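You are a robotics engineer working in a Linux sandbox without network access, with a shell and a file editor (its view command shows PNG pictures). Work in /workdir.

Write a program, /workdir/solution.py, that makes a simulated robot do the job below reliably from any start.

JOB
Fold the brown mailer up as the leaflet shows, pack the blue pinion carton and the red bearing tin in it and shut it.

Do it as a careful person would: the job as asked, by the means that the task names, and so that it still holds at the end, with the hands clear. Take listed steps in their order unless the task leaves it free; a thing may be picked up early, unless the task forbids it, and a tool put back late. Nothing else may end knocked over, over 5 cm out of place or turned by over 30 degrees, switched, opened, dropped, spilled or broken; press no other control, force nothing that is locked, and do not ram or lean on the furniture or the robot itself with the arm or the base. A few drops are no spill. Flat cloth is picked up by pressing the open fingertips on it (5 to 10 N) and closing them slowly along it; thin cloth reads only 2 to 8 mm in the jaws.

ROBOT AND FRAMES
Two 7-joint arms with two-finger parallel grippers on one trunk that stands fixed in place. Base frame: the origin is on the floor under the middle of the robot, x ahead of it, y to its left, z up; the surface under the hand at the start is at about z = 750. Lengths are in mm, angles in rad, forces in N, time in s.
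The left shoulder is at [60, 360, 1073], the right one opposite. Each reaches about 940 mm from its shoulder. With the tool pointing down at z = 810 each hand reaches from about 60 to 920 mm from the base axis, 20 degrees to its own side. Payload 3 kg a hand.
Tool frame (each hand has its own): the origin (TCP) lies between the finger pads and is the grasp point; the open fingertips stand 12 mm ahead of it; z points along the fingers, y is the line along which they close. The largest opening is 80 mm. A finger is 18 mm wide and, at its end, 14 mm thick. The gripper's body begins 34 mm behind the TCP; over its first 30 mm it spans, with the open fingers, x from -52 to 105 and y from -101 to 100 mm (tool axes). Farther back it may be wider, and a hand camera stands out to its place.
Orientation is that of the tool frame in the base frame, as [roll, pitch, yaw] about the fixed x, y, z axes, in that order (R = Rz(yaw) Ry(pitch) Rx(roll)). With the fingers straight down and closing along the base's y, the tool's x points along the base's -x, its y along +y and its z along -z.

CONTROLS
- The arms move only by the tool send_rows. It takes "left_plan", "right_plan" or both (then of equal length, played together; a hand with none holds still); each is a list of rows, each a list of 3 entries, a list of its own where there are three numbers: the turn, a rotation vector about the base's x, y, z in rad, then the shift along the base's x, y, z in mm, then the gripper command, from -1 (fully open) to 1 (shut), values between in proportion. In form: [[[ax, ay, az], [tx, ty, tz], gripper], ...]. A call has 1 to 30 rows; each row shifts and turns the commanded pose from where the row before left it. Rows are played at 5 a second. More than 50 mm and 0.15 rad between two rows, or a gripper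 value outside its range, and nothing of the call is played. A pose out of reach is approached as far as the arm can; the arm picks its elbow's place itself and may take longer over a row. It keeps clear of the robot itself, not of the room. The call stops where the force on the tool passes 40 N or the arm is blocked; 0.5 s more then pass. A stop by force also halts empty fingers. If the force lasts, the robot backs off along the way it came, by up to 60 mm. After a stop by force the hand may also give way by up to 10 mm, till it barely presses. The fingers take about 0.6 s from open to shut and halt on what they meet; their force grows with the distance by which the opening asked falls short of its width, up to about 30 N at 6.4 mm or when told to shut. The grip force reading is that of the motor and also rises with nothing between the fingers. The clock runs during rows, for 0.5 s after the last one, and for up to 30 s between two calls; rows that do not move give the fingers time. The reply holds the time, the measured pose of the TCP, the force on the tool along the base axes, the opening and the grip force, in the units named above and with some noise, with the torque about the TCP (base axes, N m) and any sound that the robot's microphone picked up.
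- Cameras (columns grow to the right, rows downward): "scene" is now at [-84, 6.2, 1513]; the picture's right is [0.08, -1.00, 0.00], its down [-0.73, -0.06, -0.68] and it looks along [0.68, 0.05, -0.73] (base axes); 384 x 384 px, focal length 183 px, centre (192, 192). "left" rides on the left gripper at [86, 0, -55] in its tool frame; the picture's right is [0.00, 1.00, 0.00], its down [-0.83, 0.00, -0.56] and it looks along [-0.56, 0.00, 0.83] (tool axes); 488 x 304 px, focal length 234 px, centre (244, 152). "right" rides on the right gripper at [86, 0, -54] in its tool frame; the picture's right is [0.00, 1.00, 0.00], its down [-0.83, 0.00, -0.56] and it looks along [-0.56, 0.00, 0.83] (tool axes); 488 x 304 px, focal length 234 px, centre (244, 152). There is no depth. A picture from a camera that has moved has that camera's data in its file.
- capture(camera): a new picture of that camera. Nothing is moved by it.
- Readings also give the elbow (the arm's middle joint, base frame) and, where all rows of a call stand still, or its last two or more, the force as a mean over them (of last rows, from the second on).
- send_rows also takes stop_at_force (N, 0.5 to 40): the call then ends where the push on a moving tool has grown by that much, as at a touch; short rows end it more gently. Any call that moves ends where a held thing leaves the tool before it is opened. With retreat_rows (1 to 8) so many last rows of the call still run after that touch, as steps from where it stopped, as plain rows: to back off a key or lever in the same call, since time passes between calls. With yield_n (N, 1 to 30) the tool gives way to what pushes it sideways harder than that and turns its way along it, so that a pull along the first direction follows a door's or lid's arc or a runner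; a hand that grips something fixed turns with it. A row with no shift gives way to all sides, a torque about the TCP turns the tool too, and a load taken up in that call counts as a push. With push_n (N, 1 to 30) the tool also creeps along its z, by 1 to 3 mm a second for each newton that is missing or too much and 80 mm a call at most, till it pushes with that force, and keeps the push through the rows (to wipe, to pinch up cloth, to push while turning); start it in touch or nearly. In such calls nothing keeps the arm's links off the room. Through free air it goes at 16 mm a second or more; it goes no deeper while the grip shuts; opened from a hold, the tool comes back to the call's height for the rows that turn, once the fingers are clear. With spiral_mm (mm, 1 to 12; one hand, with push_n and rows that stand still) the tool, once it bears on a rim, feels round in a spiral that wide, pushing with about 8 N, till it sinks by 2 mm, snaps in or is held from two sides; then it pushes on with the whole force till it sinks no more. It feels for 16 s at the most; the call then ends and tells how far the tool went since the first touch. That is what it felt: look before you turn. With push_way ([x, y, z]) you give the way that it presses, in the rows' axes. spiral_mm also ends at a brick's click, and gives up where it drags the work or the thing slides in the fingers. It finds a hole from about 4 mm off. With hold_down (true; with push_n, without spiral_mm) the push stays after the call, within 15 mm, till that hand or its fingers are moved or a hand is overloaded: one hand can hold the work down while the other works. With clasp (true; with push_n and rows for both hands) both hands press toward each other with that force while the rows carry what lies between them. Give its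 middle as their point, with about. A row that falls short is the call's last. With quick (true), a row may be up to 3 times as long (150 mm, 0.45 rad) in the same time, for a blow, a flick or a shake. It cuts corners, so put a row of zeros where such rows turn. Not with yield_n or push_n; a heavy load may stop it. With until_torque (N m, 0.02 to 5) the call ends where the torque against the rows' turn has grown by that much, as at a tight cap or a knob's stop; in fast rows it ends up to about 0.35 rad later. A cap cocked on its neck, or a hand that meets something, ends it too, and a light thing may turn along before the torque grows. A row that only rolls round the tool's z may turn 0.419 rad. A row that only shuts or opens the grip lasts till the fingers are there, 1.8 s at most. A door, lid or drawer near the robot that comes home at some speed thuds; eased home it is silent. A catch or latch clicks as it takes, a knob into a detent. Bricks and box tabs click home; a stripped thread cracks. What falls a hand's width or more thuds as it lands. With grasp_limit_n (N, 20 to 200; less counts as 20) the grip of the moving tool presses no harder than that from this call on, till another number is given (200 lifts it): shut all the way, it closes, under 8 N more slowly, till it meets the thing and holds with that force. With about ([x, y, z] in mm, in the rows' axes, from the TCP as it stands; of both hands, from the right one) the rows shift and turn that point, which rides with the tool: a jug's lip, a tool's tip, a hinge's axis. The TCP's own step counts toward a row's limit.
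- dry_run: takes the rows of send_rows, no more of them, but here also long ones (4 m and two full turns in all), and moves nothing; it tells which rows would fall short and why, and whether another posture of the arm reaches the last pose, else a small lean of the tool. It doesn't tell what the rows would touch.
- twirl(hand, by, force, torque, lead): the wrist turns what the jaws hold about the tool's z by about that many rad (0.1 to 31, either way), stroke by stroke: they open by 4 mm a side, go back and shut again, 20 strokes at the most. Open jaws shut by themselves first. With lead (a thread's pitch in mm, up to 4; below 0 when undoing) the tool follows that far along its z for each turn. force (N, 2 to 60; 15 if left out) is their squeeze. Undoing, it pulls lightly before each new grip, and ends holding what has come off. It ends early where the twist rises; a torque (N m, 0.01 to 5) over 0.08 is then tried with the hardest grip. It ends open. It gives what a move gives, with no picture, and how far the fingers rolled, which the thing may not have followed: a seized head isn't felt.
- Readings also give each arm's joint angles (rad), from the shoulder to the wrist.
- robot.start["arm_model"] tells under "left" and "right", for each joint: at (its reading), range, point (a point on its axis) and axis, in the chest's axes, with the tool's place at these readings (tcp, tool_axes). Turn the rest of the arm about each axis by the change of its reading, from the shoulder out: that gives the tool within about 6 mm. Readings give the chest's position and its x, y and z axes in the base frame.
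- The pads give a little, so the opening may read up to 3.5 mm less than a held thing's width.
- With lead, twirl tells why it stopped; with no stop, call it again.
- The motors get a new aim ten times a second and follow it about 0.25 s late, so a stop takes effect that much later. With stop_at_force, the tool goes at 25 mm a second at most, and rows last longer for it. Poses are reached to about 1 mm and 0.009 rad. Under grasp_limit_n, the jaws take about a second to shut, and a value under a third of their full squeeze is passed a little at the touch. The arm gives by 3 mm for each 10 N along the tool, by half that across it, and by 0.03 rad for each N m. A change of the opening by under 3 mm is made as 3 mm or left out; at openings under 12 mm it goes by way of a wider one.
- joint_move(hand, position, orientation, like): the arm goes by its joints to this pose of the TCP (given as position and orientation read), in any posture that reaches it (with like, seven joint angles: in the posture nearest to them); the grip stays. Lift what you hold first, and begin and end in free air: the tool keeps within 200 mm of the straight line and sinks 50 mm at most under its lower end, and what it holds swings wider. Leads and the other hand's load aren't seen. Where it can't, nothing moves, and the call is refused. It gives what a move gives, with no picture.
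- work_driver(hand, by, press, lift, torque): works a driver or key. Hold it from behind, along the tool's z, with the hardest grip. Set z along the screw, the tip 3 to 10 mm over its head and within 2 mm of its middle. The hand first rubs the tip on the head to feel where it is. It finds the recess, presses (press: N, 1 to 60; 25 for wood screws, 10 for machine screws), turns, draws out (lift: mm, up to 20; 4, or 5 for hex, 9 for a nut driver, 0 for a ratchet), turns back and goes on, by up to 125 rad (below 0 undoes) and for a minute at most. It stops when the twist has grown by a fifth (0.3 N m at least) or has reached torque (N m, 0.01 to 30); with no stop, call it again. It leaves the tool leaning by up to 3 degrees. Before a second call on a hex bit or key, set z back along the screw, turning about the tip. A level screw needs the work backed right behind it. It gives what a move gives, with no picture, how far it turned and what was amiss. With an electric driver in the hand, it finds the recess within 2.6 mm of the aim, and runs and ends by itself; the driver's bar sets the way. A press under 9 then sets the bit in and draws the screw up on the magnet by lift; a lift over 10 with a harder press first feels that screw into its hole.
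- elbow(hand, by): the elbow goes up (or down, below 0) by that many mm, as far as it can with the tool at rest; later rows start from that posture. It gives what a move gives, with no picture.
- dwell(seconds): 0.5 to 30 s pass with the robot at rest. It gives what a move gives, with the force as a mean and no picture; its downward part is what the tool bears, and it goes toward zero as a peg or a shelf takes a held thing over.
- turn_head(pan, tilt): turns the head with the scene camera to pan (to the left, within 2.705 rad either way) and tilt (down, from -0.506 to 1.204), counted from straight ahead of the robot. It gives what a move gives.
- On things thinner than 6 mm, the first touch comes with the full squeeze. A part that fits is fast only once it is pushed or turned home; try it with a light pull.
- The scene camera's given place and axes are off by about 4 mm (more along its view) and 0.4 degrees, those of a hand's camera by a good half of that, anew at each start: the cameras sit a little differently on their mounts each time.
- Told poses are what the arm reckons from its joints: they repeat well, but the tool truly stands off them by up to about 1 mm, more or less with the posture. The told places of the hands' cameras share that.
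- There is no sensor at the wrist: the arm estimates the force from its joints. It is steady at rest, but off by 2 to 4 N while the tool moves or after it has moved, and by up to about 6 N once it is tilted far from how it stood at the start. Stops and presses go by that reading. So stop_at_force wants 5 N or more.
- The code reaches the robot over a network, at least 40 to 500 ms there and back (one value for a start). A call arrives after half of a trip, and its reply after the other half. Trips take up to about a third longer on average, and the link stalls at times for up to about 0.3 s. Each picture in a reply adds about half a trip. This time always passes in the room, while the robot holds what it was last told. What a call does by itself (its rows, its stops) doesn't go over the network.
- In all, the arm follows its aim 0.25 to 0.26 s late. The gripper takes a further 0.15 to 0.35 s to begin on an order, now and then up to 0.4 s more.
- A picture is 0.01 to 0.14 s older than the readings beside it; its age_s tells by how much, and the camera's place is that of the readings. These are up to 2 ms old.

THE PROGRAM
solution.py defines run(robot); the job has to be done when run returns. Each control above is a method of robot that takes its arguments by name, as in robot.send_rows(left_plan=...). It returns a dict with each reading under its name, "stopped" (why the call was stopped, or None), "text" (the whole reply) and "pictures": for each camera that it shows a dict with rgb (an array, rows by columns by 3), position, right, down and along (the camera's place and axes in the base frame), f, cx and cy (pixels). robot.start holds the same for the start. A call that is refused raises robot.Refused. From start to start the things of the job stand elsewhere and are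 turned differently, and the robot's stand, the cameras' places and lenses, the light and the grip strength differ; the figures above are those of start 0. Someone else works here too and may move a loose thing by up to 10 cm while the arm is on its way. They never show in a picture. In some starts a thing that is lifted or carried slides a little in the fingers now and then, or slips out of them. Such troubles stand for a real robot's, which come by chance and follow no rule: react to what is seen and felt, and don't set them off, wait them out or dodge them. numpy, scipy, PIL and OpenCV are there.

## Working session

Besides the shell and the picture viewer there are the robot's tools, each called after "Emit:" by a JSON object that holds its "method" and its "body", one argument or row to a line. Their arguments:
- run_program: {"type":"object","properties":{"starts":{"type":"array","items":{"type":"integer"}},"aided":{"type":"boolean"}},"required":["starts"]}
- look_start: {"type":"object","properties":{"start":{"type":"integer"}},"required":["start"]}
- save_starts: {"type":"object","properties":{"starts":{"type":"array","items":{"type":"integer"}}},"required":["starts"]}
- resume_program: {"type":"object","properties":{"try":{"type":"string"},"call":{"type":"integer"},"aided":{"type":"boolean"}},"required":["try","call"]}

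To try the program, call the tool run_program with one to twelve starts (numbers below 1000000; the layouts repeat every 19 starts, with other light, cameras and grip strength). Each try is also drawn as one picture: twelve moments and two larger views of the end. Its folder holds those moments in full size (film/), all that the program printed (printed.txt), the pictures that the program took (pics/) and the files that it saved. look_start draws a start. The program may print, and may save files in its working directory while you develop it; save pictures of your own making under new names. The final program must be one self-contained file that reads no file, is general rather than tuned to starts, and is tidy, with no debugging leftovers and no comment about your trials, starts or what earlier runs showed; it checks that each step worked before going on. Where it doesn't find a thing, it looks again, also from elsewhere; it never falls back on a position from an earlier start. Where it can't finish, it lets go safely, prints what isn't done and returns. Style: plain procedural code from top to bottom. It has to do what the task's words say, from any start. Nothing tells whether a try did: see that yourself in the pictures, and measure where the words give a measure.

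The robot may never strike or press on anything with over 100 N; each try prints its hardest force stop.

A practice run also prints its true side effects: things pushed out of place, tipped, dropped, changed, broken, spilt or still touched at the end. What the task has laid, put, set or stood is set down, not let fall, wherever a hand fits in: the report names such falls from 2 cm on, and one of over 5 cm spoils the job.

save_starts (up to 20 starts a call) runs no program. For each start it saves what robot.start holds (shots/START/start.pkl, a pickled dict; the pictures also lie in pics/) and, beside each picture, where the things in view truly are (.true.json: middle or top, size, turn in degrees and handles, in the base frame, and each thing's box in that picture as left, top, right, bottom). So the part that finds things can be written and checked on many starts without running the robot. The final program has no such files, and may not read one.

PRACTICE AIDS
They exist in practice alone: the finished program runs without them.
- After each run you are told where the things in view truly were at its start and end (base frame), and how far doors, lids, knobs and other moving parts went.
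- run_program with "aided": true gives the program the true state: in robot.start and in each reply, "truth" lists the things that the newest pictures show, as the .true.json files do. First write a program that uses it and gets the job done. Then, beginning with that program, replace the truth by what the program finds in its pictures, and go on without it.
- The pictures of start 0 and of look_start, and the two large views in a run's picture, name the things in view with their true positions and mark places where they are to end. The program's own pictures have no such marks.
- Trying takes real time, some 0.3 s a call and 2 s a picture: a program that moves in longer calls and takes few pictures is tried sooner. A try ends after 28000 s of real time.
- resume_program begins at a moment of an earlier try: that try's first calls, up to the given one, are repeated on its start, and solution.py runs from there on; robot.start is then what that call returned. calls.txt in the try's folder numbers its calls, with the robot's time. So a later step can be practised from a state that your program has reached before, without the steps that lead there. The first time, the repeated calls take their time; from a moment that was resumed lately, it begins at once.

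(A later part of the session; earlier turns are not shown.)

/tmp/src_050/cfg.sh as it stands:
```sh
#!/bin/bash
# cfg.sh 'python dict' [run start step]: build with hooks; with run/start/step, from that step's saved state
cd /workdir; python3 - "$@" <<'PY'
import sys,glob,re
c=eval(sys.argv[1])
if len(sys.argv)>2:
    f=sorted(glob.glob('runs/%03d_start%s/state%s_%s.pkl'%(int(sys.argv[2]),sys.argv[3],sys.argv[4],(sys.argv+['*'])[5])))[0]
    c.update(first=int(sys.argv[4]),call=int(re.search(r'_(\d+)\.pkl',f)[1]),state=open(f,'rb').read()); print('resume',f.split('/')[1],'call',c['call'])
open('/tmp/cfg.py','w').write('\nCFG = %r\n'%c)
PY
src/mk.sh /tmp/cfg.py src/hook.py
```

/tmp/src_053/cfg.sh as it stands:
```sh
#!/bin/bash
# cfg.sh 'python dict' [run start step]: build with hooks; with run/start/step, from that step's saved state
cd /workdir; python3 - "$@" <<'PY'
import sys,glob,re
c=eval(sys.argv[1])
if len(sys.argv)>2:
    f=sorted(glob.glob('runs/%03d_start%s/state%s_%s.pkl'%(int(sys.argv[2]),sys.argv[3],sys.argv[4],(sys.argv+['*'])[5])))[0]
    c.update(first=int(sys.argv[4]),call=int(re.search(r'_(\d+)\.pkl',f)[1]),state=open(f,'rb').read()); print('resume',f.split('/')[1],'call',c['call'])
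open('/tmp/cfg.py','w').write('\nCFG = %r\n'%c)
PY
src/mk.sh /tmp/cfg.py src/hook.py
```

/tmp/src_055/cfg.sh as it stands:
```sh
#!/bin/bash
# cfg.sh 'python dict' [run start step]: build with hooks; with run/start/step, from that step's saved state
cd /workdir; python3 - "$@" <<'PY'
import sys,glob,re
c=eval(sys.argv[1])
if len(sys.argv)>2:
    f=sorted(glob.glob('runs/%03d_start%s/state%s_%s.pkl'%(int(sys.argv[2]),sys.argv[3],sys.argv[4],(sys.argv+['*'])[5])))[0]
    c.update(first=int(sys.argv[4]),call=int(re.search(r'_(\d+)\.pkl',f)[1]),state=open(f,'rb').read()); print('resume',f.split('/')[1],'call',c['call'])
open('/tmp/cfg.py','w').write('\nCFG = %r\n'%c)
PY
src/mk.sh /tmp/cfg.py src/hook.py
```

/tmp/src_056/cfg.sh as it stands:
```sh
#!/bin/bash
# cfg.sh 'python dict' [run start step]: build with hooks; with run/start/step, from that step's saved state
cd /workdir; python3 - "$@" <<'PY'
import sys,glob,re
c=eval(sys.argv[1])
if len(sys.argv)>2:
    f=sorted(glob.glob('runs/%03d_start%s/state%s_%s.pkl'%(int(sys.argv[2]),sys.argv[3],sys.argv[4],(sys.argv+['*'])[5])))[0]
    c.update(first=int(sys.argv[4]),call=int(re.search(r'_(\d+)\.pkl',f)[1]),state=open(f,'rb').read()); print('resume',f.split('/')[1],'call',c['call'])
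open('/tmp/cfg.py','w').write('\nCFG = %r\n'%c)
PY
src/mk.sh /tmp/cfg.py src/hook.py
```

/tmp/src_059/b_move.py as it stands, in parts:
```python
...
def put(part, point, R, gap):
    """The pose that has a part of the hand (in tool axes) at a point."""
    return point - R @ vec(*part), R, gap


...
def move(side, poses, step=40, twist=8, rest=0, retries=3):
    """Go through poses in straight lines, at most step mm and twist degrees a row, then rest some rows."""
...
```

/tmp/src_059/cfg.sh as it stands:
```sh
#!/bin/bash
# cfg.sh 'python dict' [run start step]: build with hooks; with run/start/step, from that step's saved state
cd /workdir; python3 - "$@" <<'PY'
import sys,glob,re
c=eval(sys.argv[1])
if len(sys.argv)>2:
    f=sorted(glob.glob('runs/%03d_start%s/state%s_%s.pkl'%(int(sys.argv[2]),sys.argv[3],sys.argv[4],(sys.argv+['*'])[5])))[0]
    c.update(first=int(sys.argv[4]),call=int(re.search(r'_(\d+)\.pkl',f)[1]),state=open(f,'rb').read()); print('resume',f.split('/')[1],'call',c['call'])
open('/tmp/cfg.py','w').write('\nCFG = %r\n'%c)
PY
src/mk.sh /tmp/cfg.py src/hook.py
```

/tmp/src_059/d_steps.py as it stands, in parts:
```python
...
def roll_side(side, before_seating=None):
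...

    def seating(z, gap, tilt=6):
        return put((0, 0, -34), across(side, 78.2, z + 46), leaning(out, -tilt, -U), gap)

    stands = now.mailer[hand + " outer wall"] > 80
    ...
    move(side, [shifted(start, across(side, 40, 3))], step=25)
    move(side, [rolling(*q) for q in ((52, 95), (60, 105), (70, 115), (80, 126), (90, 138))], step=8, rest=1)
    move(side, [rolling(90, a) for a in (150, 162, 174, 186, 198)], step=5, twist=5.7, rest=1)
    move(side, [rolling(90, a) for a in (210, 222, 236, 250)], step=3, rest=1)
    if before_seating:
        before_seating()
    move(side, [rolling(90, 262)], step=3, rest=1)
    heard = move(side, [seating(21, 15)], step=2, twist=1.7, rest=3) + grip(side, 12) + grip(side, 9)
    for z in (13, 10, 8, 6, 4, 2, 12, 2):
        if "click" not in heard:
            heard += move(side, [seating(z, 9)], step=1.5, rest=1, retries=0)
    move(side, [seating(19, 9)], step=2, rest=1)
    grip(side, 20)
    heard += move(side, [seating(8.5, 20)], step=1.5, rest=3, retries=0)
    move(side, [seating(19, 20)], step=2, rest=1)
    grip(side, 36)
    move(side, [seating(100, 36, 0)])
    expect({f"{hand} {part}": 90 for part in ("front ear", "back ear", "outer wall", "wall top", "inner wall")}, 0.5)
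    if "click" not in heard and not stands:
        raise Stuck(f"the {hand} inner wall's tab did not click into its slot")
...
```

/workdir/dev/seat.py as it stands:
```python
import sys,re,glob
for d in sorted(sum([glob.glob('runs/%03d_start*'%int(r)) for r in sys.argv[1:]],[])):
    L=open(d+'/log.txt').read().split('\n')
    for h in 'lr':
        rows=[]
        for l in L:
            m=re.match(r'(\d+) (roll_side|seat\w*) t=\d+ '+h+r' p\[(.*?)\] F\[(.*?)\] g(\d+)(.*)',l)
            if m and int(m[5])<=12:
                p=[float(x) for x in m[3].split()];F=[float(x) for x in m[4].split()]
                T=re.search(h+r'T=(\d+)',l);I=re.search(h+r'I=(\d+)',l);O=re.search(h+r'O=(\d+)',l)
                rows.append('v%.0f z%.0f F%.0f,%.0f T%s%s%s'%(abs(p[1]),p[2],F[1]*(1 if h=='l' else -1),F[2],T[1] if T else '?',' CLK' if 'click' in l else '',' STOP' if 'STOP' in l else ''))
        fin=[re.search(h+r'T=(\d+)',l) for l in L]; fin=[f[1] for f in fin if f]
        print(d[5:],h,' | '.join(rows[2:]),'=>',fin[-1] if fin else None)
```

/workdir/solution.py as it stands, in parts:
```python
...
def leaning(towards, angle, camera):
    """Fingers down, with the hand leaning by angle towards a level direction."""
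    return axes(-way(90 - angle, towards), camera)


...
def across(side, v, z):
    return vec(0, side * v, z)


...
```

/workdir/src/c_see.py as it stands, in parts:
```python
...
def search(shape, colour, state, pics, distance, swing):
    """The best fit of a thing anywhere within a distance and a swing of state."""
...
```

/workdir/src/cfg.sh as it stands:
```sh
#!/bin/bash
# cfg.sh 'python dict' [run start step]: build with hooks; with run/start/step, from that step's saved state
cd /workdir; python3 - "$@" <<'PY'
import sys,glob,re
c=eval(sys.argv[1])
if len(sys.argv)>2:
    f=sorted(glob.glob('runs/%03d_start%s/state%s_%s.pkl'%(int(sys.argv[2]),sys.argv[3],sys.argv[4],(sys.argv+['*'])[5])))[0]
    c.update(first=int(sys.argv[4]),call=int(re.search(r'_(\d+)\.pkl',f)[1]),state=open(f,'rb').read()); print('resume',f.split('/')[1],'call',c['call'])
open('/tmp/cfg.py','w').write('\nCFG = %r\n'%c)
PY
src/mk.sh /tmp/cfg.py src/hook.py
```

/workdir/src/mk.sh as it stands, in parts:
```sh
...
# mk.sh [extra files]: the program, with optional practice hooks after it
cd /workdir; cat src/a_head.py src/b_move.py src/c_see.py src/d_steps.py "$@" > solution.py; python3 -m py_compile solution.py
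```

```bash
cd /workdir; for r in 48 49 50 51 52 53 54 55 57; do ls -d runs/0${r}_start* | wc -l; done | tr '\n' ' '; python3 dev/seat.py 52 53 54 55 57 2>&1 | cut -c1-230 | head -100
```

```text
8 10 1 8 8 8 1 8 2 052_start118 l v82 z32 F9,25 T71 | v82 z31 F8,24 T82 CLK | v82 z31 F3,0 T85 => 90
052_start118 r v82 z32 F5,24 T? | v82 z31 F6,26 T? CLK | v82 z31 F1,-1 T? => 92
052_start119 l v81 z32 F7,25 T70 | v81 z31 F8,27 T81 CLK | v82 z31 F4,1 T82 => 92
052_start119 r v81 z32 F7,22 T? | v81 z30 F8,27 T? CLK | v82 z31 F1,1 T? => 92
052_start120 l v81 z32 F3,23 T70 | v81 z30 F5,23 T82 CLK | v82 z31 F-1,0 T84 => 91
052_start120 r v82 z31 F6,24 T? | v82 z29 F6,24 T? CLK | v82 z32 F-0,1 T? => 92
052_start121 l v82 z32 F9,26 T68 | v82 z31 F10,28 T80 CLK | v82 z31 F3,1 T82 => 91
052_start121 r v81 z33 F4,26 T65 | v81 z31 F5,27 T83 CLK | v81 z31 F-0,1 T84 => 91
052_start122 l  => None
052_start122 r  => None
052_start123 l v82 z32 F7,24 T67 | v82 z30 F7,25 T80 CLK | v82 z31 F0,0 T80 | v56 z53 F0,10 T93 => 91
052_start123 r v82 z32 F5,24 T? | v82 z31 F6,26 T? CLK | v82 z32 F-1,0 T? => 91
052_start124 l v82 z32 F6,24 T70 | v82 z32 F8,28 T70 | v82 z32 F9,31 T70 | v81 z32 F10,37 T70 | v82 z32 F4,4 T68 STOP | v82 z32 F5,6 T69 | v80 z34 F-3,1 T61 | v81 z33 F1,17 T62 | v80 z32 F2,24 T68 | v80 z30 F2,24 T86 CLK | v80 z31
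052_start124 r v81 z32 F8,22 T? | v82 z30 F8,23 T? CLK | v82 z31 F3,-2 T? => 87
052_start125 l v82 z32 F8,24 T66 | v82 z31 F8,26 T75 | v82 z30 F8,28 T81 CLK | v82 z32 F1,-0 T83 => 88
052_start125 r v81 z33 F5,16 T? | v81 z33 F4,22 T? | v82 z31 F5,24 T? | v81 z31 F6,27 T? CLK | v82 z32 F1,-0 T? => 87
053_start122 l v82 z32 F8,24 T66 | v81 z32 F8,27 T76 | v81 z30 F9,31 T83 CLK | v81 z31 F2,-0 T84 | v80 z34 F-4,1 T87 | v80 z34 F-4,2 T86 | v80 z31 F-2,11 T86 | v80 z30 F-1,18 T87 | v80 z30 F0,21 T94 | v80 z30 F0,24 T94 | v80 z30 F
053_start122 r v81 z32 F6,22 T? | v81 z32 F7,27 T? | v81 z30 F7,30 T? CLK | v81 z31 F1,0 T? | v82 z33 F-1,-0 T86 | v82 z34 F-1,0 T84 | v82 z30 F3,12 T84 | v82 z30 F4,16 T84 | v82 z30 F5,20 T87 | v81 z29 F5,23 T94 | v81 z29 F6,26 T
053_start126 l v81 z31 F3,21 T78 | v81 z31 F3,22 T82 CLK | v81 z31 F-3,-2 T84 => 89
053_start126 r v82 z32 F5,23 T69 | v82 z31 F5,25 T82 CLK | v81 z31 F-1,0 T82 => 91
053_start127 l v81 z32 F-0,14 T61 | v81 z32 F2,21 T64 | v81 z31 F3,25 T74 | v81 z30 F4,28 T81 CLK | v81 z32 F-4,-1 T81 => 89
053_start127 r v82 z31 F3,22 T73 | v81 z30 F4,25 T81 CLK | v81 z31 F-1,1 T81 => 88
053_start128 l v82 z32 F10,22 T63 | v82 z32 F10,24 T65 | v82 z30 F11,28 T80 CLK | v82 z32 F2,-1 T80 => 91
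053_start128 r v82 z32 F4,25 T? | v82 z31 F5,27 T? | v82 z30 F5,30 T? CLK | v82 z31 F-1,-0 T? => 91
053_start129 l v82 z32 F3,23 T82 CLK | v82 z31 F-1,1 T84 => 88
053_start129 r v82 z32 F5,24 T? | v82 z32 F6,27 T? | v82 z30 F7,28 T? CLK | v82 z32 F-0,1 T? => 88
053_start130 l v81 z32 F3,18 T61 | v81 z31 F5,23 T74 | v81 z30 F6,27 T81 CLK | v81 z31 F-1,2 T82 => 91
053_start130 r v81 z32 F4,24 T67 | v82 z31 F4,26 T81 CLK | v82 z31 F-1,2 T81 => 92
053_start131 l v82 z33 F3,1 T60 | v81 z32 F8,19 T63 | v81 z31 F8,23 T71 | v81 z30 F10,27 T80 CLK | v81 z31 F3,1 T80 => 88
053_start131 r v82 z33 F6,20 T? | v82 z32 F6,25 T? | v82 z31 F6,27 T? CLK | v82 z31 F1,2 T? => 88
053_start132 l v82 z31 F6,23 T76 | v82 z30 F6,25 T81 CLK | v82 z30 F-1,0 T82 => 91
053_start132 r v81 z32 F6,26 T? | v82 z31 F6,28 T? CLK | v82 z31 F-0,2 T? => 91
054_start127 l  => 34
054_start127 r  => None
055_start133 l v82 z33 F1,1 T60 | v81 z32 F6,19 T63 | v81 z32 F6,22 T70 | v81 z31 F6,24 T80 CLK | v81 z31 F-2,-2 T80 => 89
055_start133 r v82 z33 F7,27 T61 | v82 z31 F6,27 T80 CLK | v82 z32 F-0,1 T80 => 89
055_start134 l v82 z31 F3,25 T72 | v82 z31 F2,26 T80 CLK | v82 z32 F-4,1 T80 => 92
055_start134 r v81 z32 F3,25 T64 | v82 z31 F4,24 T81 CLK | v81 z31 F-1,1 T81 => 92
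055_start135 l v81 z34 F1,2 T60 | v81 z33 F4,16 T61 | v81 z32 F5,22 T67 | v81 z31 F7,25 T80 CLK | v81 z31 F0,0 T80 => 88
055_start135 r v81 z32 F1,21 T63 | v81 z31 F2,26 T70 | v81 z30 F5,29 T80 CLK | v82 z31 F-2,-1 T80 => 88
055_start136 l v80 z33 F1,17 T61 | v80 z32 F3,24 T65 | v81 z31 F3,27 T78 | v81 z31 F4,29 T80 CLK | v81 z32 F-4,1 T80 => 92
055_start136 r v82 z32 F6,26 T64 | v81 z32 F7,30 T70 | v82 z31 F7,32 T81 CLK | v81 z32 F-1,1 T81 => 92
055_start137 l v80 z33 F3,18 T62 | v80 z32 F1,21 T70 | v80 z31 F5,23 T81 CLK | v80 z32 F-0,-0 T81 => 88
055_start137 r v82 z32 F6,26 T65 | v82 z31 F7,26 T81 CLK | v82 z31 F1,1 T81 => 88
055_start138 l v82 z31 F10,25 T79 | v82 z30 F9,25 T90 CLK | v82 z30 F3,-0 T92 => 92
055_start138 r v82 z32 F6,25 T68 | v81 z31 F6,26 T80 CLK | v82 z31 F-1,2 T81 => 92
055_start139 l v82 z32 F5,24 T70 | v82 z31 F5,24 T81 CLK | v82 z31 F-0,1 T82 => 89
055_start139 r v82 z32 F5,26 T71 | v82 z31 F6,27 T81 CLK | v81 z31 F0,1 T82 => 88
055_start140 l v81 z34 F-4,0 T60 | v81 z32 F2,20 T61 | v81 z32 F3,24 T63 | v81 z31 F4,29 T70 | v81 z30 F4,31 T81 CLK | v81 z31 F-3,-1 T82 => 92
055_start140 r v82 z34 F-2,0 T59 | v81 z33 F2,19 T60 | v81 z33 F3,24 T61 | v81 z32 F4,29 T63 | v81 z32 F5,33 T66 | v81 z32 F-2,0 T73 STOP | v81 z30 F-1,1 T86 CLK STOP | v82 z31 F-2,1 T86 => 92
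057_start1008 l v81 z33 F7,21 T61 | v81 z32 F8,28 T68 | v81 z32 F7,31 T69 | v81 z32 F8,35 T69 | v81 z32 F2,3 T70 STOP | v81 z29 F-0,6 T95 CLK STOP | v81 z30 F-1,2 T95 => 92
057_start1008 r v82 z32 F4,23 T68 | v82 z31 F4,24 T81 CLK | v82 z31 F-0,2 T81 => 92
057_start141 l v82 z32 F5,22 T71 | v82 z30 F3,23 T85 CLK | v82 z31 F1,0 T88 => 92
057_start141 r v81 z33 F1,2 T60 | v81 z33 F4,16 T62 | v81 z31 F4,20 T78 | v81 z31 F5,23 T81 CLK | v81 z31 F0,0 T81 => 92
```

```bash
cd /workdir; cat > dev/seat2.py <<'E'
import sys,re,glob,numpy as np
out=[]
for d in sorted(sum([glob.glob('runs/%03d_start*'%r) for r in range(40,62)],[])):
    try: L=open(d+'/log.txt').read().split('\n')
    except: continue
    for h in 'lr':
        sg=1 if h=='l' else -1; rows=[]
        for l in L:
            m=re.match(r'(\d+) (roll_side|seat\w*) t=\d+ '+h+r' p\[(.*?)\] F\[(.*?)\] g(\d+)(.*)',l)
            if m and int(m[5])<=12:
                p=np.array(m[3].split(),float);F=np.array(m[4].split(),float)
                c=re.search(r'\| \[(.*?)\] y(\S+)',l); g=lambda k:(re.search(r' '+k+r'=(\d+)',l) or [0,'-1'])[1]
                rows.append(dict(p=p,F=F,c=np.array(c[1].split(),float) if c else None,T=int(g(h+'T')),I=int(g(h+'I')),B=int(g('B')),Fr=int(g('F')),clk='click' in l,stop='STOP' in l,g=int(m[5])))
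                if 'click' in l or ('STOP' in l and 'force' in l): break
        if len(rows)<3: continue
        pk=max(rows,key=lambda r:r['F'][2]); e=rows[-1]; c=pk['c']
        out.append((99 if e['stop'] and not e['clk'] else pk['F'][2],'%s %s peak %.0f %s Fu%.0f Fv%.0f g%d T%d I%d B%d F%d'%(d[5:],h,pk['F'][2],'JAM' if e['stop'] else 'clk' if e['clk'] else '---',pk['F'][0],sg*pk['F'][1],pk['g'],pk['T'],pk['I'],pk['B'],pk['Fr'])+(' du%.0f v%.0f'%(pk['p'][0]-c[0],sg*(pk['p'][1]-c[1])) if c is not None else '')))
out.sort(reverse=True)
print(len(out))
for o in out[:32]: print(o[1])
print('...')
for o in out[32::6]: print(o[1])
E
python3 dev/seat2.py; grep -E "roll_side|hold_ears" runs/057_start1008/log.txt | sed -n 10,36p | cut -c1-250
```

```text
137
055_start140 r peak 33 JAM Fu-7 Fv5 g10 T66 I114 B88 F89 du2 v80
052_start124 l peak 37 JAM Fu-7 Fv10 g12 T70 I109 B88 F90 du1 v78
049_start103 l peak 34 JAM Fu-8 Fv9 g10 T64 I115 B88 F88 du-1 v79
048_start53 l peak 34 clk Fu-5 Fv7 g11 T81 I100 B89 F89 du2 v79
046_start23 l peak 34 clk Fu-6 Fv6 g11 T82 I98 B88 F90 du2 v80
045_start12 l peak 34 clk Fu-7 Fv10 g11 T80 I100 B88 F88 du1 v79
048_start53 r peak 33 clk Fu-5 Fv6 g11 T80 I100 B89 F89 du1 v81
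046_start33 r peak 33 clk Fu-5 Fv8 g11 T82 I98 B89 F89 du1 v80
061_start1038 l peak 32 clk Fu-9 Fv5 g11 T83 I98 B86 F88 du2 v80
055_start136 r peak 32 clk Fu-7 Fv7 g11 T81 I99 B89 F90 du2 v80
049_start108 r peak 32 clk Fu-4 Fv4 g11 T82 I99 B89 F89 du0 v81
048_start44 r peak 32 clk Fu-7 Fv6 g11 T84 I96 B89 F90 du2 v79
046_start28 r peak 32 clk Fu-7 Fv7 g11 T80 I100 B89 F90 du2 v80
046_start23 r peak 32 clk Fu-8 Fv9 g11 T80 I100 B89 F89 du2 v80
045_start12 r peak 32 clk Fu-9 Fv8 g11 T80 I100 B89 F89 du0 v80
045_start0 l peak 32 clk Fu-7 Fv3 g11 T81 I99 B89 F88 du2 v80
055_start140 l peak 31 clk Fu-6 Fv4 g11 T81 I99 B89 F89 du1 v80
053_start122 l peak 31 clk Fu-5 Fv9 g11 T83 I98 B87 F88 du2 v80
051_start117 r peak 31 clk Fu-7 Fv7 g11 T81 I100 B89 F90 du2 v80
045_start8 l peak 31 clk Fu-7 Fv5 g11 T71 I109 B89 F90 du1 v80
045_start6 l peak 31 clk Fu-6 Fv9 g11 T91 I89 B88 F90 du0 v80
045_start15 l peak 31 clk Fu-5 Fv7 g11 T82 I99 B90 F88 du0 v81
061_start1038 r peak 30 clk Fu-4 Fv5 g11 T81 I100 B89 F89 du2 v80
053_start128 r peak 30 clk Fu-7 Fv5 g11 T-1 I99 B89 F90 du1 v80
053_start122 r peak 30 clk Fu-8 Fv7 g11 T-1 I100 B89 F90 du3 v80
051_start116 r peak 30 clk Fu-4 Fv7 g11 T80 I100 B89 F90 du1 v80
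051_start116 l peak 30 clk Fu-7 Fv8 g11 T80 I100 B88 F88 du2 v79
051_start115 r peak 30 clk Fu-5 Fv6 g11 T81 I99 B89 F90 du2 v80
049_start99 r peak 30 clk Fu-8 Fv6 g11 T80 I100 B89 F89 du0 v81
049_start99 l peak 30 clk Fu-3 Fv2 g11 T81 I99 B88 F89 du0 v81
049_start105 r peak 30 clk Fu-8 Fv6 g11 T80 I100 B89 F90 du0 v80
048_start36 r peak 30 clk Fu-7 Fv7 g11 T81 I100 B89 F90 du1 v81
...
048_start36 l peak 30 clk Fu-7 Fv9 g11 T81 I100 B87 F88 du1 v79
055_start136 l peak 29 clk Fu-6 Fv4 g11 T80 I100 B86 F88 du1 v81
053_start129 r peak 28 clk Fu-8 Fv7 g11 T-1 I100 B89 F90 du0 v80
048_start24 r peak 28 clk Fu-4 Fv6 g12 T85 I95 B89 F90 du2 v79
053_start131 l peak 27 clk Fu-3 Fv10 g11 T80 I100 B89 F90 du1 v80
051_start111 r peak 27 clk Fu-8 Fv5 g11 T80 I100 B89 F89 du-1 v81
046_start3 r peak 27 clk Fu-6 Fv5 g11 T86 I94 B89 F90 du2 v81
053_start130 r peak 26 clk Fu-6 Fv4 g11 T81 I99 B89 F90 du1 v80
049_start105 l peak 26 clk Fu-4 Fv8 g11 T80 I100 B88 F89 du1 v79
041_start5 r peak 26 clk Fu-5 Fv6 g11 T-1 I99 B89 F89 du2 v80
053_start127 r peak 25 clk Fu-6 Fv4 g11 T81 I100 B89 F90 du2 v80
051_start113 r peak 25 clk Fu-5 Fv4 g11 T80 I100 B89 F89 du0 v80
048_start44 l peak 25 clk Fu-7 Fv5 g12 T82 I98 B88 F90 du1 v79
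041_start5 l peak 25 clk Fu-6 Fv7 g11 T80 I100 B89 F89 du2 v80
051_start112 l peak 24 --- Fu-9 Fv6 g12 T75 I104 B89 F89 du1 v80
046_start30 l peak 24 clk Fu-4 Fv11 g11 T63 I117 B89 F90 du0 v80
052_start124 r peak 23 clk Fu-5 Fv8 g12 T-1 I99 B89 F90 du1 v80
048_start57 l peak 22 clk Fu-5 Fv11 g11 T80 I100 B88 F90 du1 v79
246 hold_ears t=432 r p[  1. -83.  72.] F[1. 1. 7.] g44 | F=87 B=88 L=-46 lT=6 lI=37 rfe=86 rbe=86 | [-1.  0.  1.] y0 t0
247 hold_ears t=434 r p[  1. -83.  71.] F[ 1.  1. 14.] g43 | F=88 B=87 L=-46 lT=6 lI=37 rfe=86 rbe=86 | [-1.  0.  1.] y0 t0
248 roll_side.J t=437 l p[  0. 188. 168.] F[-4.  2. -2.] g80 H13 q-0.4,0.1,0.5,2.5,1.3,1.0,-0.9 | F=88 B=87 L=-46 lT=6 lI=37 rfe=86 rbe=86 | [-1.  0.  2.] y0 t0
249 roll_side t=438 l p[  0. 187. 169.] F[-4.  2. -2.] g55 H13 | F=88 B=87 L=-46 lT=6 lI=37 rfe=86 rbe=86 | [-1.  0.  1.] y0 t0
250 roll_side t=439 l p[  0. 187.  82.] F[-3.  3. -2.] g55 H14 | F=88 B=87 lfe=86 lO=49 lT=6 lI=37 rfe=86 rbe=86 | [-1.  0.  2.] y0 t0
251 roll_side t=444 l p[ 1. 80. 80.] F[-3.  6. -2.] g55 H13 | B=87 lfe=89 lbe=90 lO=90 lT=8 lI=55 rfe=86 rbe=86 | [-1.  0.  2.] y0 t0
252 roll_side t=446 l p[-0. 67. 69.] F[-2.  1.  1.] g47 H13 | F=88 B=87 lfe=90 lbe=90 lO=90 lT=11 lI=87 rfe=86 rbe=86 | [-1.  0.  1.] y0 t0
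253 roll_side t=448 l p[ 0. 65. 66.] F[-1.  1.  1.] g44 H13 | F=88 B=87 lfe=89 lbe=90 lO=90 lT=12 lI=97 rfe=86 rbe=86 | [-1.  0.  2.] y0 t0
254 roll_side t=451 l p[ 0. 73. 43.] F[-1. -1.  4.] g25 H12 | F=88 B=87 lfe=90 lbe=90 lO=90 lT=20 lI=136 rfe=90 rbe=90 | [-1. -2.  1.] y0 t0
255 roll_side t=452 l p[-0. 76. 41.] F[ 1. -5.  4.] g18 H11 | F=88 B=87 lfe=90 lbe=90 lO=90 lT=30 lI=133 rfe=88 rbe=89 | [-1.  0.  1.] y0 t0
256 roll_side t=454 l p[ 0. 80. 34.] F[-1.  3.  3.] g10 H3 q0.8,0.5,-0.2,2.3,0.1,0.4,0.6 STOP stopped in row 7 (right hand): the force on the tool passed its limit at 40 N (the readings are from after the | F=88 B=87 lfe=90 lbe=90 lO=91 lT=54 lI=124 
257 roll_side t=456 r p[  1. -83.  71.] F[ 1. -0. 14.] g44 | F=88 B=87 lfe=90 lbe=90 lO=90 lT=49 lI=124 rfe=88 rbe=88 | [-2.  2.  2.] y0 t0
258 roll_side t=456 l p[ 0. 79. 35.] F[ 2. -1.  4.] g15 H14 | F=88 B=87 lfe=90 lbe=90 lO=90 lT=49 lI=124 rfe=87 rbe=88 | [-2.  2.  1.] y0 t0
259 roll_side t=458 l p[-0. 80. 34.] F[2. 0. 3.] g13 H14 | F=88 B=87 lfe=90 lbe=90 lO=90 lT=53 lI=123 rfe=87 rbe=88 | [-2.  2.  1.] y0 t0
260 roll_side t=460 l p[-0. 81. 34.] F[1. 3. 5.] g11 H14 | F=88 B=87 lfe=90 lbe=90 lO=90 lT=58 lI=121 rfe=88 rbe=88 | [-2.  2.  2.] y0 t0
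261 roll_side t=462 l p[ 0. 81. 33.] F[-6.  7. 21.] g11 H13 | F=88 B=87 lfe=90 lbe=90 lO=90 lT=61 lI=119 rfe=88 rbe=88 | [-2.  2.  1.] y0 t0
262 roll_side t=463 l p[ 0. 81. 32.] F[-8.  8. 28.] g12 H13 | F=88 B=87 lfe=90 lbe=90 lO=90 lT=68 lI=110 rfe=88 rbe=88 | [-2.  1.  1.] y0 t0
263 roll_side t=465 l p[ 0. 81. 32.] F[-8.  7. 31.] g12 H12 | F=88 B=87 lfe=90 lbe=90 lO=90 lT=69 lI=109 rfe=88 rbe=88 | [-2.  1.  1.] y0 t0
264 roll_side t=466 l p[ 0. 81. 32.] F[-7.  8. 35.] g12 H12 | F=88 B=87 lfe=90 lbe=90 lO=90 lT=69 lI=109 rfe=88 rbe=88 | [-2.  1.  1.] y0 t0
265 roll_side t=467 l p[ 1. 81. 32.] F[-2.  2.  3.] g11 H4 q0.8,0.5,-0.2,2.3,0.0,0.4,0.6 STOP stopped in row 2 (left hand): the force on the tool passed its limit at 40 N (the readings are from after the  | F=88 B=86 lfe=90 lbe=90 lO=90 lT=70 lI=110 
266 roll_side t=468 r p[  1. -82.  71.] F[ 3. -0. 14.] g43 | F=87 B=87 lfe=90 lbe=90 lO=90 lT=69 lI=111 rfe=88 rbe=89 | [-1.  1.  1.] y0 t0
267 roll_side t=471 l p[ 2. 81. 29.] F[-1. -0.  6.] g11 H3 q0.8,0.5,-0.2,2.3,0.0,0.4,0.6 STOP stopped in row 13 (left hand): the force on the tool passed its limit at 40 N (the readings are from after the | F=88 B=88 lfe=90 lbe=90 lO=90 lT=95 lI=86 r
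268 roll_side t=472 r p[  1. -83.  71.] F[ 5.  0. 12.] g43 | F=88 B=88 lfe=90 lbe=90 lO=90 lT=95 lI=86 rfe=88 rbe=90 | [0. 1. 1.] y-1 t0
269 roll_side t=474 l p[ 0. 81. 30.] F[-1. -1.  2.] g11 H12 | F=88 B=88 lfe=90 lbe=90 lO=90 lT=95 lI=86 rfe=89 rbe=89 | [-1.  1.  2.] y0 t0
270 roll_side t=476 l p[-0. 81. 31.] F[-1. -0.  2.] g20 H13 | F=88 B=88 lfe=89 lbe=89 lO=90 lT=93 lI=86 rfe=89 rbe=89 | [-1.  1.  1.] y0 t0
271 roll_side t=478 l p[ 0. 80. 29.] F[-8.  4. 24.] g20 H12 | F=88 B=88 lfe=90 lbe=90 lO=90 lT=94 lI=86 rfe=89 rbe=88 | [-1.  1.  1.] y0 t0
272 roll_side t=480 l p[-0. 81. 31.] F[-2. -0.  1.] g20 H13 | F=88 B=88 lfe=89 lbe=89 lO=90 lT=93 lI=86 rfe=89 rbe=88 | [-1.  1.  1.] y0 t0
```

```bash
cd /workdir; cat > dev/off.sh <<'E'
#!/bin/bash
# off.sh du dv tilt : practice build with the seating pose offset
cd /workdir; src/cfg.sh "{'last':6}" 61 1038 6
sed -i "s/across(side, 78.2, z + 46), leaning(out, -tilt, -U)/across(side, 78.2 + $2, z + 46) + $1 * U, leaning(out, -tilt - $3, -U)/" solution.py; grep -n "78.2" solution.py
E
chmod +x dev/off.sh; dev/off.sh 0 -2.5 0
```

```text
resume 061_start1038 call 191
1292:        return put((0, 0, -34), across(side, 78.2 + -2.5, z + 46) + 0 * U, leaning(out, -tilt - 0, -U), gap)
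```

Emit:
{"method": "resume_program", "body": {
  "try": "061_start1038",
  "call": 191,
  "aided": true
}}

```text
start 1038: the program ran to its end; ended at 481 s after 75 calls; force stops 2, the hardest at 40 N; side effects: none; picture: runs/062_start1038/film.png
truly, at the start (base frame, mm): brown mailer middle [439.0, -45.0, 751.0], turned -79.0 degrees; blue pinion carton middle [525.0, 243.0, 759.0], turned -1.0 degrees; brown mailer inside top [443.0, -44.0, 753.0], turned -79.0 degrees; red bearing tin middle [568.0, -238.0, 758.0], turned -78.0 degrees; brown mailer left back ear middle [498.0, 71.0, 751.0], turned to 0.0 degrees (shut 90.0, open 0.0); brown mailer left inner wall middle [404.0, 133.0, 751.0], turned to -0.0 degrees (shut 90.0, open 0.0); brown mailer left lid wing middle [580.0, 79.0, 751.0], turned to 0.0 degrees (shut 90.0, open 0.0); brown mailer left wall top middle [411.0, 100.0, 751.0], turned to -0.0 degrees (shut 90.0, open 0.0); brown mailer left outer wall middle [417.0, 67.0, 751.0], turned to -0.0 degrees (shut 90.0, open 0.0); brown mailer back wall middle [520.0, -29.0, 751.0], turned to -0.0 degrees (shut 90.0, open 0.0); brown mailer lid middle [598.0, -14.0, 751.0], turned to -0.0 degrees (shut 90.0, open 0.0); brown mailer left front ear middle [340.0, 41.0, 751.0], turned to -0.0 degrees (shut 90.0, open 0.0); yellow club t-shirt middle [511.0, 412.0, 802.0], its own corners (two of the hem, then the upper outer ends) [[631.0, 433.0, 805.0], [628.0, 368.0, 800.0], [541.0, 341.0, 801.0], [545.0, 484.0, 803.0]], the middle of its top edge [636.0, 412.0, 799.0], 27% lying open; brown mailer tuck flap middle [674.0, 1.0, 751.0], turned to -0.0 degrees (shut 90.0, open 0.0); folded yellow club t-shirt middle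 [531.0, 419.0, 781.0], turned -89.0 degrees; folded yellow club t-shirt middle [529.0, 411.0, 760.0], turned -91.0 degrees
truly, at the end (base frame, mm): brown mailer middle [470.0, -25.0, 751.0], turned -89.0 degrees; blue pinion carton middle [525.0, 243.0, 759.0], turned -1.0 degrees; brown mailer inside top [474.0, -25.0, 753.0], turned -89.0 degrees; red bearing tin middle [568.0, -238.0, 758.0], turned -78.0 degrees; brown mailer left wall top middle [468.0, 55.0, 812.0], turned to 92.8 degrees (shut 90.0, open 0.0); brown mailer left inner wall middle [468.0, 51.0, 783.0], turned to 86.5 degrees (shut 90.0, open 0.0); brown mailer left back ear middle [498.0, 56.0, 781.0], turned to 89.4 degrees (shut 90.0, open 0.0); brown mailer left front ear middle [438.0, 54.0, 781.0], turned to 89.4 degrees (shut 90.0, open 0.0); brown mailer left lid wing middle [559.0, 71.0, 845.0], turned to -1.2 degrees (shut 90.0, open 0.0); brown mailer lid middle [561.0, -23.0, 845.0], turned to -46.4 degrees (shut 90.0, open 0.0); brown mailer back wall middle [523.0, -24.0, 782.0], turned to 87.6 degrees (shut 90.0, open 0.0); brown mailer front wall middle [417.0, -27.0, 782.0], turned to 87.8 degrees (shut 90.0, open 0.0); brown mailer right lid wing middle [564.0, -117.0, 845.0], turned to -1.1 degrees (shut 90.0, open 0.0); brown mailer tuck flap middle [611.0, -21.0, 902.0], turned to 20.5 degrees (shut 90.0, open 0.0); brown mailer right back ear middle [502.0, -105.0, 781.0], turned to 88.6 degrees (shut 90.0, open 0.0); brown mailer right front ear middle [442.0, -107.0, 781.0], turned to 85.8 degrees (shut 90.0, open 0.0)
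truly, parts that move: brown mailer left back ear turns from 90 (shut) to 0 (open) degrees: 0 at the start, 0 to 159.1 on the way, 89.4 at the end; brown mailer left inner wall turns from 90 (shut) to 0 (open) degrees: -0 at the start, -0 to 154.3 on the way, 86.5 at the end; brown mailer left lid wing turns from 90 (shut) to 0 (open) degrees: 0 at the start, -1.3 to 0.1 on the way, -1.2 at the end; brown mailer left wall top turns from 90 (shut) to 0 (open) degrees: -0 at the start, -0 to 94.1 on the way, 92.8 at the end; brown mailer left outer wall turns from 90 (shut) to 0 (open) degrees: -0 at the start, -0.1 to 90.5 on the way, 89.5 at the end; brown mailer back wall turns from 90 (shut) to 0 (open) degrees: -0 at the start, -0 to 131.4 on the way, 87.6 at the end; brown mailer lid turns from 90 (shut) to 0 (open) degrees: -0 at the start, -83.6 to 7.7 on the way, -46.4 at the end; brown mailer left front ear turns from 90 (shut) to 0 (open) degrees: -0 at the start, -0 to 150.6 on the way, 89.4 at the end
The mailer is folded, packed and shut.
```

```bash
cd /workdir; grep -E "roll_side" runs/062_start1038/log.txt | tail -22 | sed -E 's/ (lfe|lbe|rfe|rbe|L|t)=-?[0-9]+//g' | cut -c1-200; dev/off.sh 0 2 0
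```

```text
240 roll_side.J l p[ -0. 187. 170.] F[-1. -2. -2.] g80 H16 q-0.4,0.1,0.5,2.6,1.4,0.9,-0.9 | F=88 B=84 lT=6 lI=37 | [-2.  1.  1.] y0 t0
241 roll_side l p[ -0. 187. 169.] F[-0. -3. -2.] g55 H16 | F=88 B=84 lT=6 lI=37 | [-2.  1.  1.] y0 t0
242 roll_side l p[ -0. 187.  82.] F[ 1. -3.  0.] g55 H16 | F=88 B=84 lO=49 lT=6 lI=37 | [-2.  1.  1.] y0 t0
243 roll_side l p[-0. 80. 80.] F[0. 1. 0.] g55 H16 | B=84 lO=90 lT=8 lI=54 | [-2.  1.  2.] y0 t0
244 roll_side l p[ 1. 67. 70.] F[-0.  1.  0.] g47 H15 | F=88 B=84 lO=90 lT=11 lI=85 | [-2.  1.  2.] y0 t0
245 roll_side l p[ 1. 66. 66.] F[-1.  1.  2.] g44 H15 | F=88 B=84 lO=90 lT=12 lI=96 | [-2.  1.  1.] y0 t0
246 roll_side l p[ 0. 73. 43.] F[ 0. -6.  2.] g24 H16 | F=87 B=85 lO=90 lT=19 lI=136 | [-1. -2.  1.] y0 t0
247 roll_side l p[ 0. 76. 42.] F[-0. -8.  3.] g16 H16 | F=87 B=85 lO=90 lT=36 lI=129 | [-1. -0.  1.] y0 t0
248 roll_side l p[ 1. 80. 35.] F[ 0. -1.  1.] g16 H5 q0.9,0.5,-0.2,2.3,0.1,0.5,0.6 STOP stopped in row 7 (left hand): the held thing left the tool; the commanded pose is now the measured one | F=86 B=
249 roll_side r p[  1. -83.  70.] F[-2.  0. 16.] g42 | F=86 B=84 lO=90 lT=49 lI=123 | [-1.  2.  1.] y0 t0
250 roll_side l p[ 1. 80. 35.] F[1. 0. 3.] g16 H16 | F=86 B=84 lO=90 lT=49 lI=123 | [-1.  2.  1.] y0 t0
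251 roll_side l p[ 1. 81. 34.] F[-1.  3.  3.] g13 H16 | F=86 B=84 lO=90 lT=54 lI=122 | [-1.  2.  1.] y0 t0
252 roll_side l p[ 1. 82. 34.] F[-1.  4.  3.] g10 H16 | F=86 B=84 lO=90 lT=59 lI=120 | [-1.  2.  1.] y0 t0
253 roll_side l p[ 1. 82. 33.] F[-3.  7. 20.] g11 H16 | F=86 B=84 lO=90 lT=61 lI=119 | [-1.  2.  1.] y0 t0
254 roll_side l p[ 1. 81. 32.] F[-5.  9. 23.] g11 H15 | F=86 B=84 lO=90 lT=68 lI=112 | [-1.  2.  1.] y0 t0
255 roll_side l p[ 1. 81. 30.] F[-5. 10. 25.] g11 H15 | F=86 B=85 lO=90 lT=82 lI=98 | [-1.  2.  1.] y0 t0 heard: click
256 roll_side l p[-0. 81. 31.] F[ 1.  2. -2.] g11 H16 | F=86 B=85 lO=90 lT=85 lI=95 | [-2.  1.  2.] y1 t0
257 roll_side l p[ 0. 79. 31.] F[-0. -2. -3.] g20 H16 | F=86 B=85 lO=90 lT=84 lI=96 | [-2.  1.  1.] y1 t0
258 roll_side l p[ 1. 78. 29.] F[-7.  2. 17.] g20 H15 | F=86 B=85 lO=90 lT=94 lI=86 | [-2.  1.  1.] y1 t0
259 roll_side l p[ 0. 79. 31.] F[-1. -2. -2.] g20 H16 | F=86 B=85 lO=90 lT=93 lI=86 | [-2.  1.  1.] y1 t0
260 roll_side l p[-0. 79. 31.] F[-1. -2. -2.] g36 H16 | F=86 B=85 lO=90 lT=93 lI=86 | [-2.  1.  1.] y1 t0
261 roll_side l p[ -1.  76. 112.] F[-0. -2. -2.] g36 H15 | B=85 lO=90 lT=93 lI=86 | [-2.  1.  1.] y1 t0
resume 061_start1038 call 191
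1292:        return put((0, 0, -34), across(side, 78.2 + 2, z + 46) + 0 * U, leaning(out, -tilt - 0, -U), gap)
```

Emit:
{"method": "resume_program", "body": {
  "try": "061_start1038",
  "call": 191,
  "aided": true
}}

```text
start 1038: the program ran to its end; ended at 485 s after 81 calls; force stops 2, the hardest at 41 N; side effects: none; picture: runs/063_start1038/film.png
truly, at the start (base frame, mm): brown mailer middle [439.0, -45.0, 751.0], turned -79.0 degrees; blue pinion carton middle [525.0, 243.0, 759.0], turned -1.0 degrees; brown mailer inside top [443.0, -44.0, 753.0], turned -79.0 degrees; red bearing tin middle [568.0, -238.0, 758.0], turned -78.0 degrees; brown mailer left back ear middle [498.0, 71.0, 751.0], turned to 0.0 degrees (shut 90.0, open 0.0); brown mailer left inner wall middle [404.0, 133.0, 751.0], turned to -0.0 degrees (shut 90.0, open 0.0); brown mailer left lid wing middle [580.0, 79.0, 751.0], turned to 0.0 degrees (shut 90.0, open 0.0); brown mailer left wall top middle [411.0, 100.0, 751.0], turned to -0.0 degrees (shut 90.0, open 0.0); brown mailer left outer wall middle [417.0, 67.0, 751.0], turned to -0.0 degrees (shut 90.0, open 0.0); brown mailer back wall middle [520.0, -29.0, 751.0], turned to -0.0 degrees (shut 90.0, open 0.0); brown mailer lid middle [598.0, -14.0, 751.0], turned to -0.0 degrees (shut 90.0, open 0.0); brown mailer left front ear middle [340.0, 41.0, 751.0], turned to -0.0 degrees (shut 90.0, open 0.0); yellow club t-shirt middle [511.0, 412.0, 802.0], its own corners (two of the hem, then the upper outer ends) [[631.0, 433.0, 805.0], [628.0, 368.0, 800.0], [541.0, 341.0, 801.0], [545.0, 484.0, 803.0]], the middle of its top edge [636.0, 412.0, 799.0], 27% lying open; brown mailer tuck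 flap middle [674.0, 1.0, 751.0], turned to -0.0 degrees (shut 90.0, open 0.0); folded yellow club t-shirt middle [531.0, 419.0, 781.0], turned -89.0 degrees; folded yellow club t-shirt middle [529.0, 411.0, 760.0], turned -91.0 degrees
truly, at the end (base frame, mm): brown mailer middle [468.0, -24.0, 751.0], turned -90.0 degrees; blue pinion carton middle [525.0, 243.0, 759.0], turned -1.0 degrees; brown mailer inside top [472.0, -24.0, 753.0], turned -90.0 degrees; red bearing tin middle [568.0, -238.0, 758.0], turned -78.0 degrees; brown mailer left wall top middle [467.0, 57.0, 812.0], turned to 92.7 degrees (shut 90.0, open 0.0); brown mailer left inner wall middle [467.0, 53.0, 783.0], turned to 86.6 degrees (shut 90.0, open 0.0); brown mailer left back ear middle [497.0, 57.0, 781.0], turned to 89.4 degrees (shut 90.0, open 0.0); brown mailer left front ear middle [437.0, 56.0, 781.0], turned to 89.4 degrees (shut 90.0, open 0.0); brown mailer left lid wing middle [559.0, 71.0, 845.0], turned to -1.2 degrees (shut 90.0, open 0.0); brown mailer lid middle [559.0, -23.0, 845.0], turned to -46.4 degrees (shut 90.0, open 0.0); brown mailer back wall middle [520.0, -23.0, 782.0], turned to 87.7 degrees (shut 90.0, open 0.0); brown mailer front wall middle [415.0, -24.0, 782.0], turned to 87.7 degrees (shut 90.0, open 0.0); brown mailer right lid wing middle [560.0, -117.0, 845.0], turned to -1.1 degrees (shut 90.0, open 0.0); brown mailer tuck flap middle [609.0, -23.0, 902.0], turned to 20.5 degrees (shut 90.0, open 0.0); brown mailer right back ear middle [498.0, -105.0, 781.0], turned to 84.6 degrees (shut 90.0, open 0.0); brown mailer right front ear middle [438.0, -105.0, 781.0], turned to 85.7 degrees (shut 90.0, open 0.0)
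truly, parts that move: brown mailer left back ear turns from 90 (shut) to 0 (open) degrees: 0 at the start, 0 to 90.4 on the way, 89.4 at the end; brown mailer left inner wall turns from 90 (shut) to 0 (open) degrees: -0 at the start, -0 to 154.3 on the way, 86.6 at the end; brown mailer left lid wing turns from 90 (shut) to 0 (open) degrees: 0 at the start, -1.3 to 0 on the way, -1.2 at the end; brown mailer left wall top turns from 90 (shut) to 0 (open) degrees: -0 at the start, -0 to 94.1 on the way, 92.7 at the end; brown mailer left outer wall turns from 90 (shut) to 0 (open) degrees: -0 at the start, -0.1 to 90.5 on the way, 89.5 at the end; brown mailer back wall turns from 90 (shut) to 0 (open) degrees: -0 at the start, -0 to 87.7 on the way, 87.7 at the end; brown mailer lid turns from 90 (shut) to 0 (open) degrees: -0 at the start, -47.3 to -0 on the way, -46.4 at the end; brown mailer left front ear turns from 90 (shut) to 0 (open) degrees: -0 at the start, -0 to 90.2 on the way, 89.4 at the end
The mailer is folded, packed and shut.
```

```bash
cd /workdir; grep -E "roll_side" runs/063_start1038/log.txt | tail -22 | sed -E 's/ (lfe|lbe|rfe|rbe|L|t)=-?[0-9]+//g' | cut -c1-200
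```

```text
246 roll_side l p[ 0. 68. 50.] F[-2. -1. -1.] g29 H4 q0.8,0.4,-0.2,2.3,0.2,0.4,0.5 STOP stopped in row 8 (right hand): the force on the tool passed its limit at 40 N (the readings are from after the |
247 roll_side r p[  1. -82.  72.] F[-3.  1. 16.] g42 | F=87 B=83 lO=89 lT=14 lI=126 | [-2. -1.  2.] y0 t0
248 roll_side l p[ 0. 73. 44.] F[ 0. -5.  3.] g24 H17 | F=86 B=83 lO=90 lT=21 lI=134 | [-2. -1.  1.] y0 t0
249 roll_side l p[ 0. 76. 41.] F[ 1. -6.  0.] g16 H17 | F=86 B=83 lO=90 lT=37 lI=129 | [-2. -1.  1.] y0 t0
250 roll_side l p[-1. 78. 40.] F[-1. -3. -0.] g15 H5 q0.9,0.4,-0.2,2.3,0.2,0.4,0.6 STOP stopped in row 2 (left hand): the held thing left the tool; the commanded pose is now the measured one | F=84 B=
251 roll_side r p[  1. -81.  71.] F[-2.  1. 18.] g42 | F=85 B=83 lO=90 lT=46 lI=124 | [-2.  1.  2.] y0 t0
252 roll_side l p[ 1. 81. 35.] F[-0. -7.  2.] g15 H17 | F=85 B=84 lO=90 lT=54 lI=123 | [-2.  1.  1.] y0 t0
253 roll_side l p[ 1. 82. 34.] F[ 0. -6.  1.] g13 H18 | F=85 B=84 lO=90 lT=57 lI=122 | [-2.  1.  1.] y0 t0
254 roll_side l p[ 1. 82. 34.] F[-1. -6.  0.] g10 H17 | F=85 B=84 lO=90 lT=59 lI=120 | [-2.  2.  2.] y0 t0
255 roll_side l p[ 1. 82. 33.] F[-5. -2. 17.] g10 H17 | F=85 B=84 lO=90 lT=60 lI=120 | [-2.  2.  1.] y0 t0
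256 roll_side l p[ 2. 82. 33.] F[-7.  1. 25.] g10 H16 | F=85 B=84 lO=90 lT=61 lI=119 | [-2.  2.  1.] y0 t0
257 roll_side l p[ 2. 82. 33.] F[-8.  2. 30.] g10 H16 | F=85 B=84 lO=90 lT=63 lI=117 | [-2.  2.  1.] y0 t0
258 roll_side l p[ 2. 82. 32.] F[-9.  3. 32.] g10 H16 | F=85 B=84 lO=90 lT=65 lI=115 | [-2.  2.  1.] y0 t0
259 roll_side l p[ 2. 82. 31.] F[-9.  4. 36.] g10 H16 | F=85 B=84 lO=90 lT=74 lI=106 | [-2.  2.  1.] y-1 t0
260 roll_side l p[ 3. 82. 30.] F[-0. -2.  0.] g10 H5 q0.9,0.5,-0.2,2.3,0.1,0.4,0.6 STOP stopped in row 3 (left hand): the force on the tool passed its limit at 41 N (the readings are from after the  |
261 roll_side r p[  1. -82.  70.] F[ 2.  2. 16.] g42 | F=86 B=87 lO=90 lT=84 lI=96 | [-1.  2.  1.] y-1 t0
262 roll_side l p[ 0. 82. 31.] F[ 2. -3. -1.] g10 H16 | F=86 B=87 lO=90 lT=84 lI=96 | [-3.  2.  2.] y0 t0
263 roll_side l p[-0. 83. 31.] F[-0. -0. -0.] g21 H16 | F=86 B=87 lO=90 lT=83 lI=96 | [-3.  2.  1.] y0 t0
264 roll_side l p[ 0. 82. 29.] F[-3.  0. 20.] g21 H16 | F=86 B=87 lO=90 lT=94 lI=86 | [-3.  2.  1.] y0 t0
265 roll_side l p[-0. 83. 31.] F[ 0. -3. -1.] g21 H16 | F=86 B=87 lO=90 lT=93 lI=86 | [-3.  2.  1.] y0 t0
266 roll_side l p[-0. 83. 31.] F[ 1. -3. -1.] g36 H16 | F=86 B=87 lO=90 lT=93 lI=86 | [-3.  3.  1.] y0 t0
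267 roll_side l p[ -0.  81. 112.] F[-0. -1. -3.] g36 H16 | B=87 lO=90 lT=93 lI=86 | [-3.  3.  1.] y0 t0
```

```bash
cd /workdir; cp -r src /tmp/src_060; python3 - <<'E'
p='src/d_steps.py'
s=open(p).read()
old='''    def seating(z, gap, tilt=6):
        return put((0, 0, -34), across(side, 78.2, z + 46), leaning(out, -tilt, -U), gap)
'''
new='''    def seating(z, gap, tilt=6, aside=0):
        return put((0, 0, -34), across(side, 78.2 + aside, z + 46), leaning(out, -tilt, -U), gap)
'''
assert old in s; s=s.replace(old,new)
old='''    for z in (13, 10, 8, 6, 4, 2, 12, 2):
        if "click" not in heard:
            heard += move(side, [seating(z, 9)], step=1.5, rest=1, retries=0)
'''
new='''    # A tab that is pulled to one side binds, so further pushes come from a little to either side.
    for aside, heights in ((0, (13, 10, 8, 6, 4, 2)), (-3, (12, 6, 2)), (2, (12, 6, 2))):
        for z in heights:
            if "click" not in heard:
                heard += move(side, [seating(z, 9, aside=aside)], step=1.5, rest=1, retries=0)
'''
assert old in s; s=s.replace(old,new)
open(p,'w').write(s)
E
sed -i 's/78.2, z + 46), leaning/78.2 + aside, z + 46), leaning/; s/78.2 + \$2/78.2 + aside + $2/' dev/off.sh; dev/off.sh 0 3.5 0
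```

```text
resume 061_start1038 call 191
1292:        return put((0, 0, -34), across(side, 78.2 + aside + 3.5, z + 46) + 0 * U, leaning(out, -tilt - 0, -U), gap)
```

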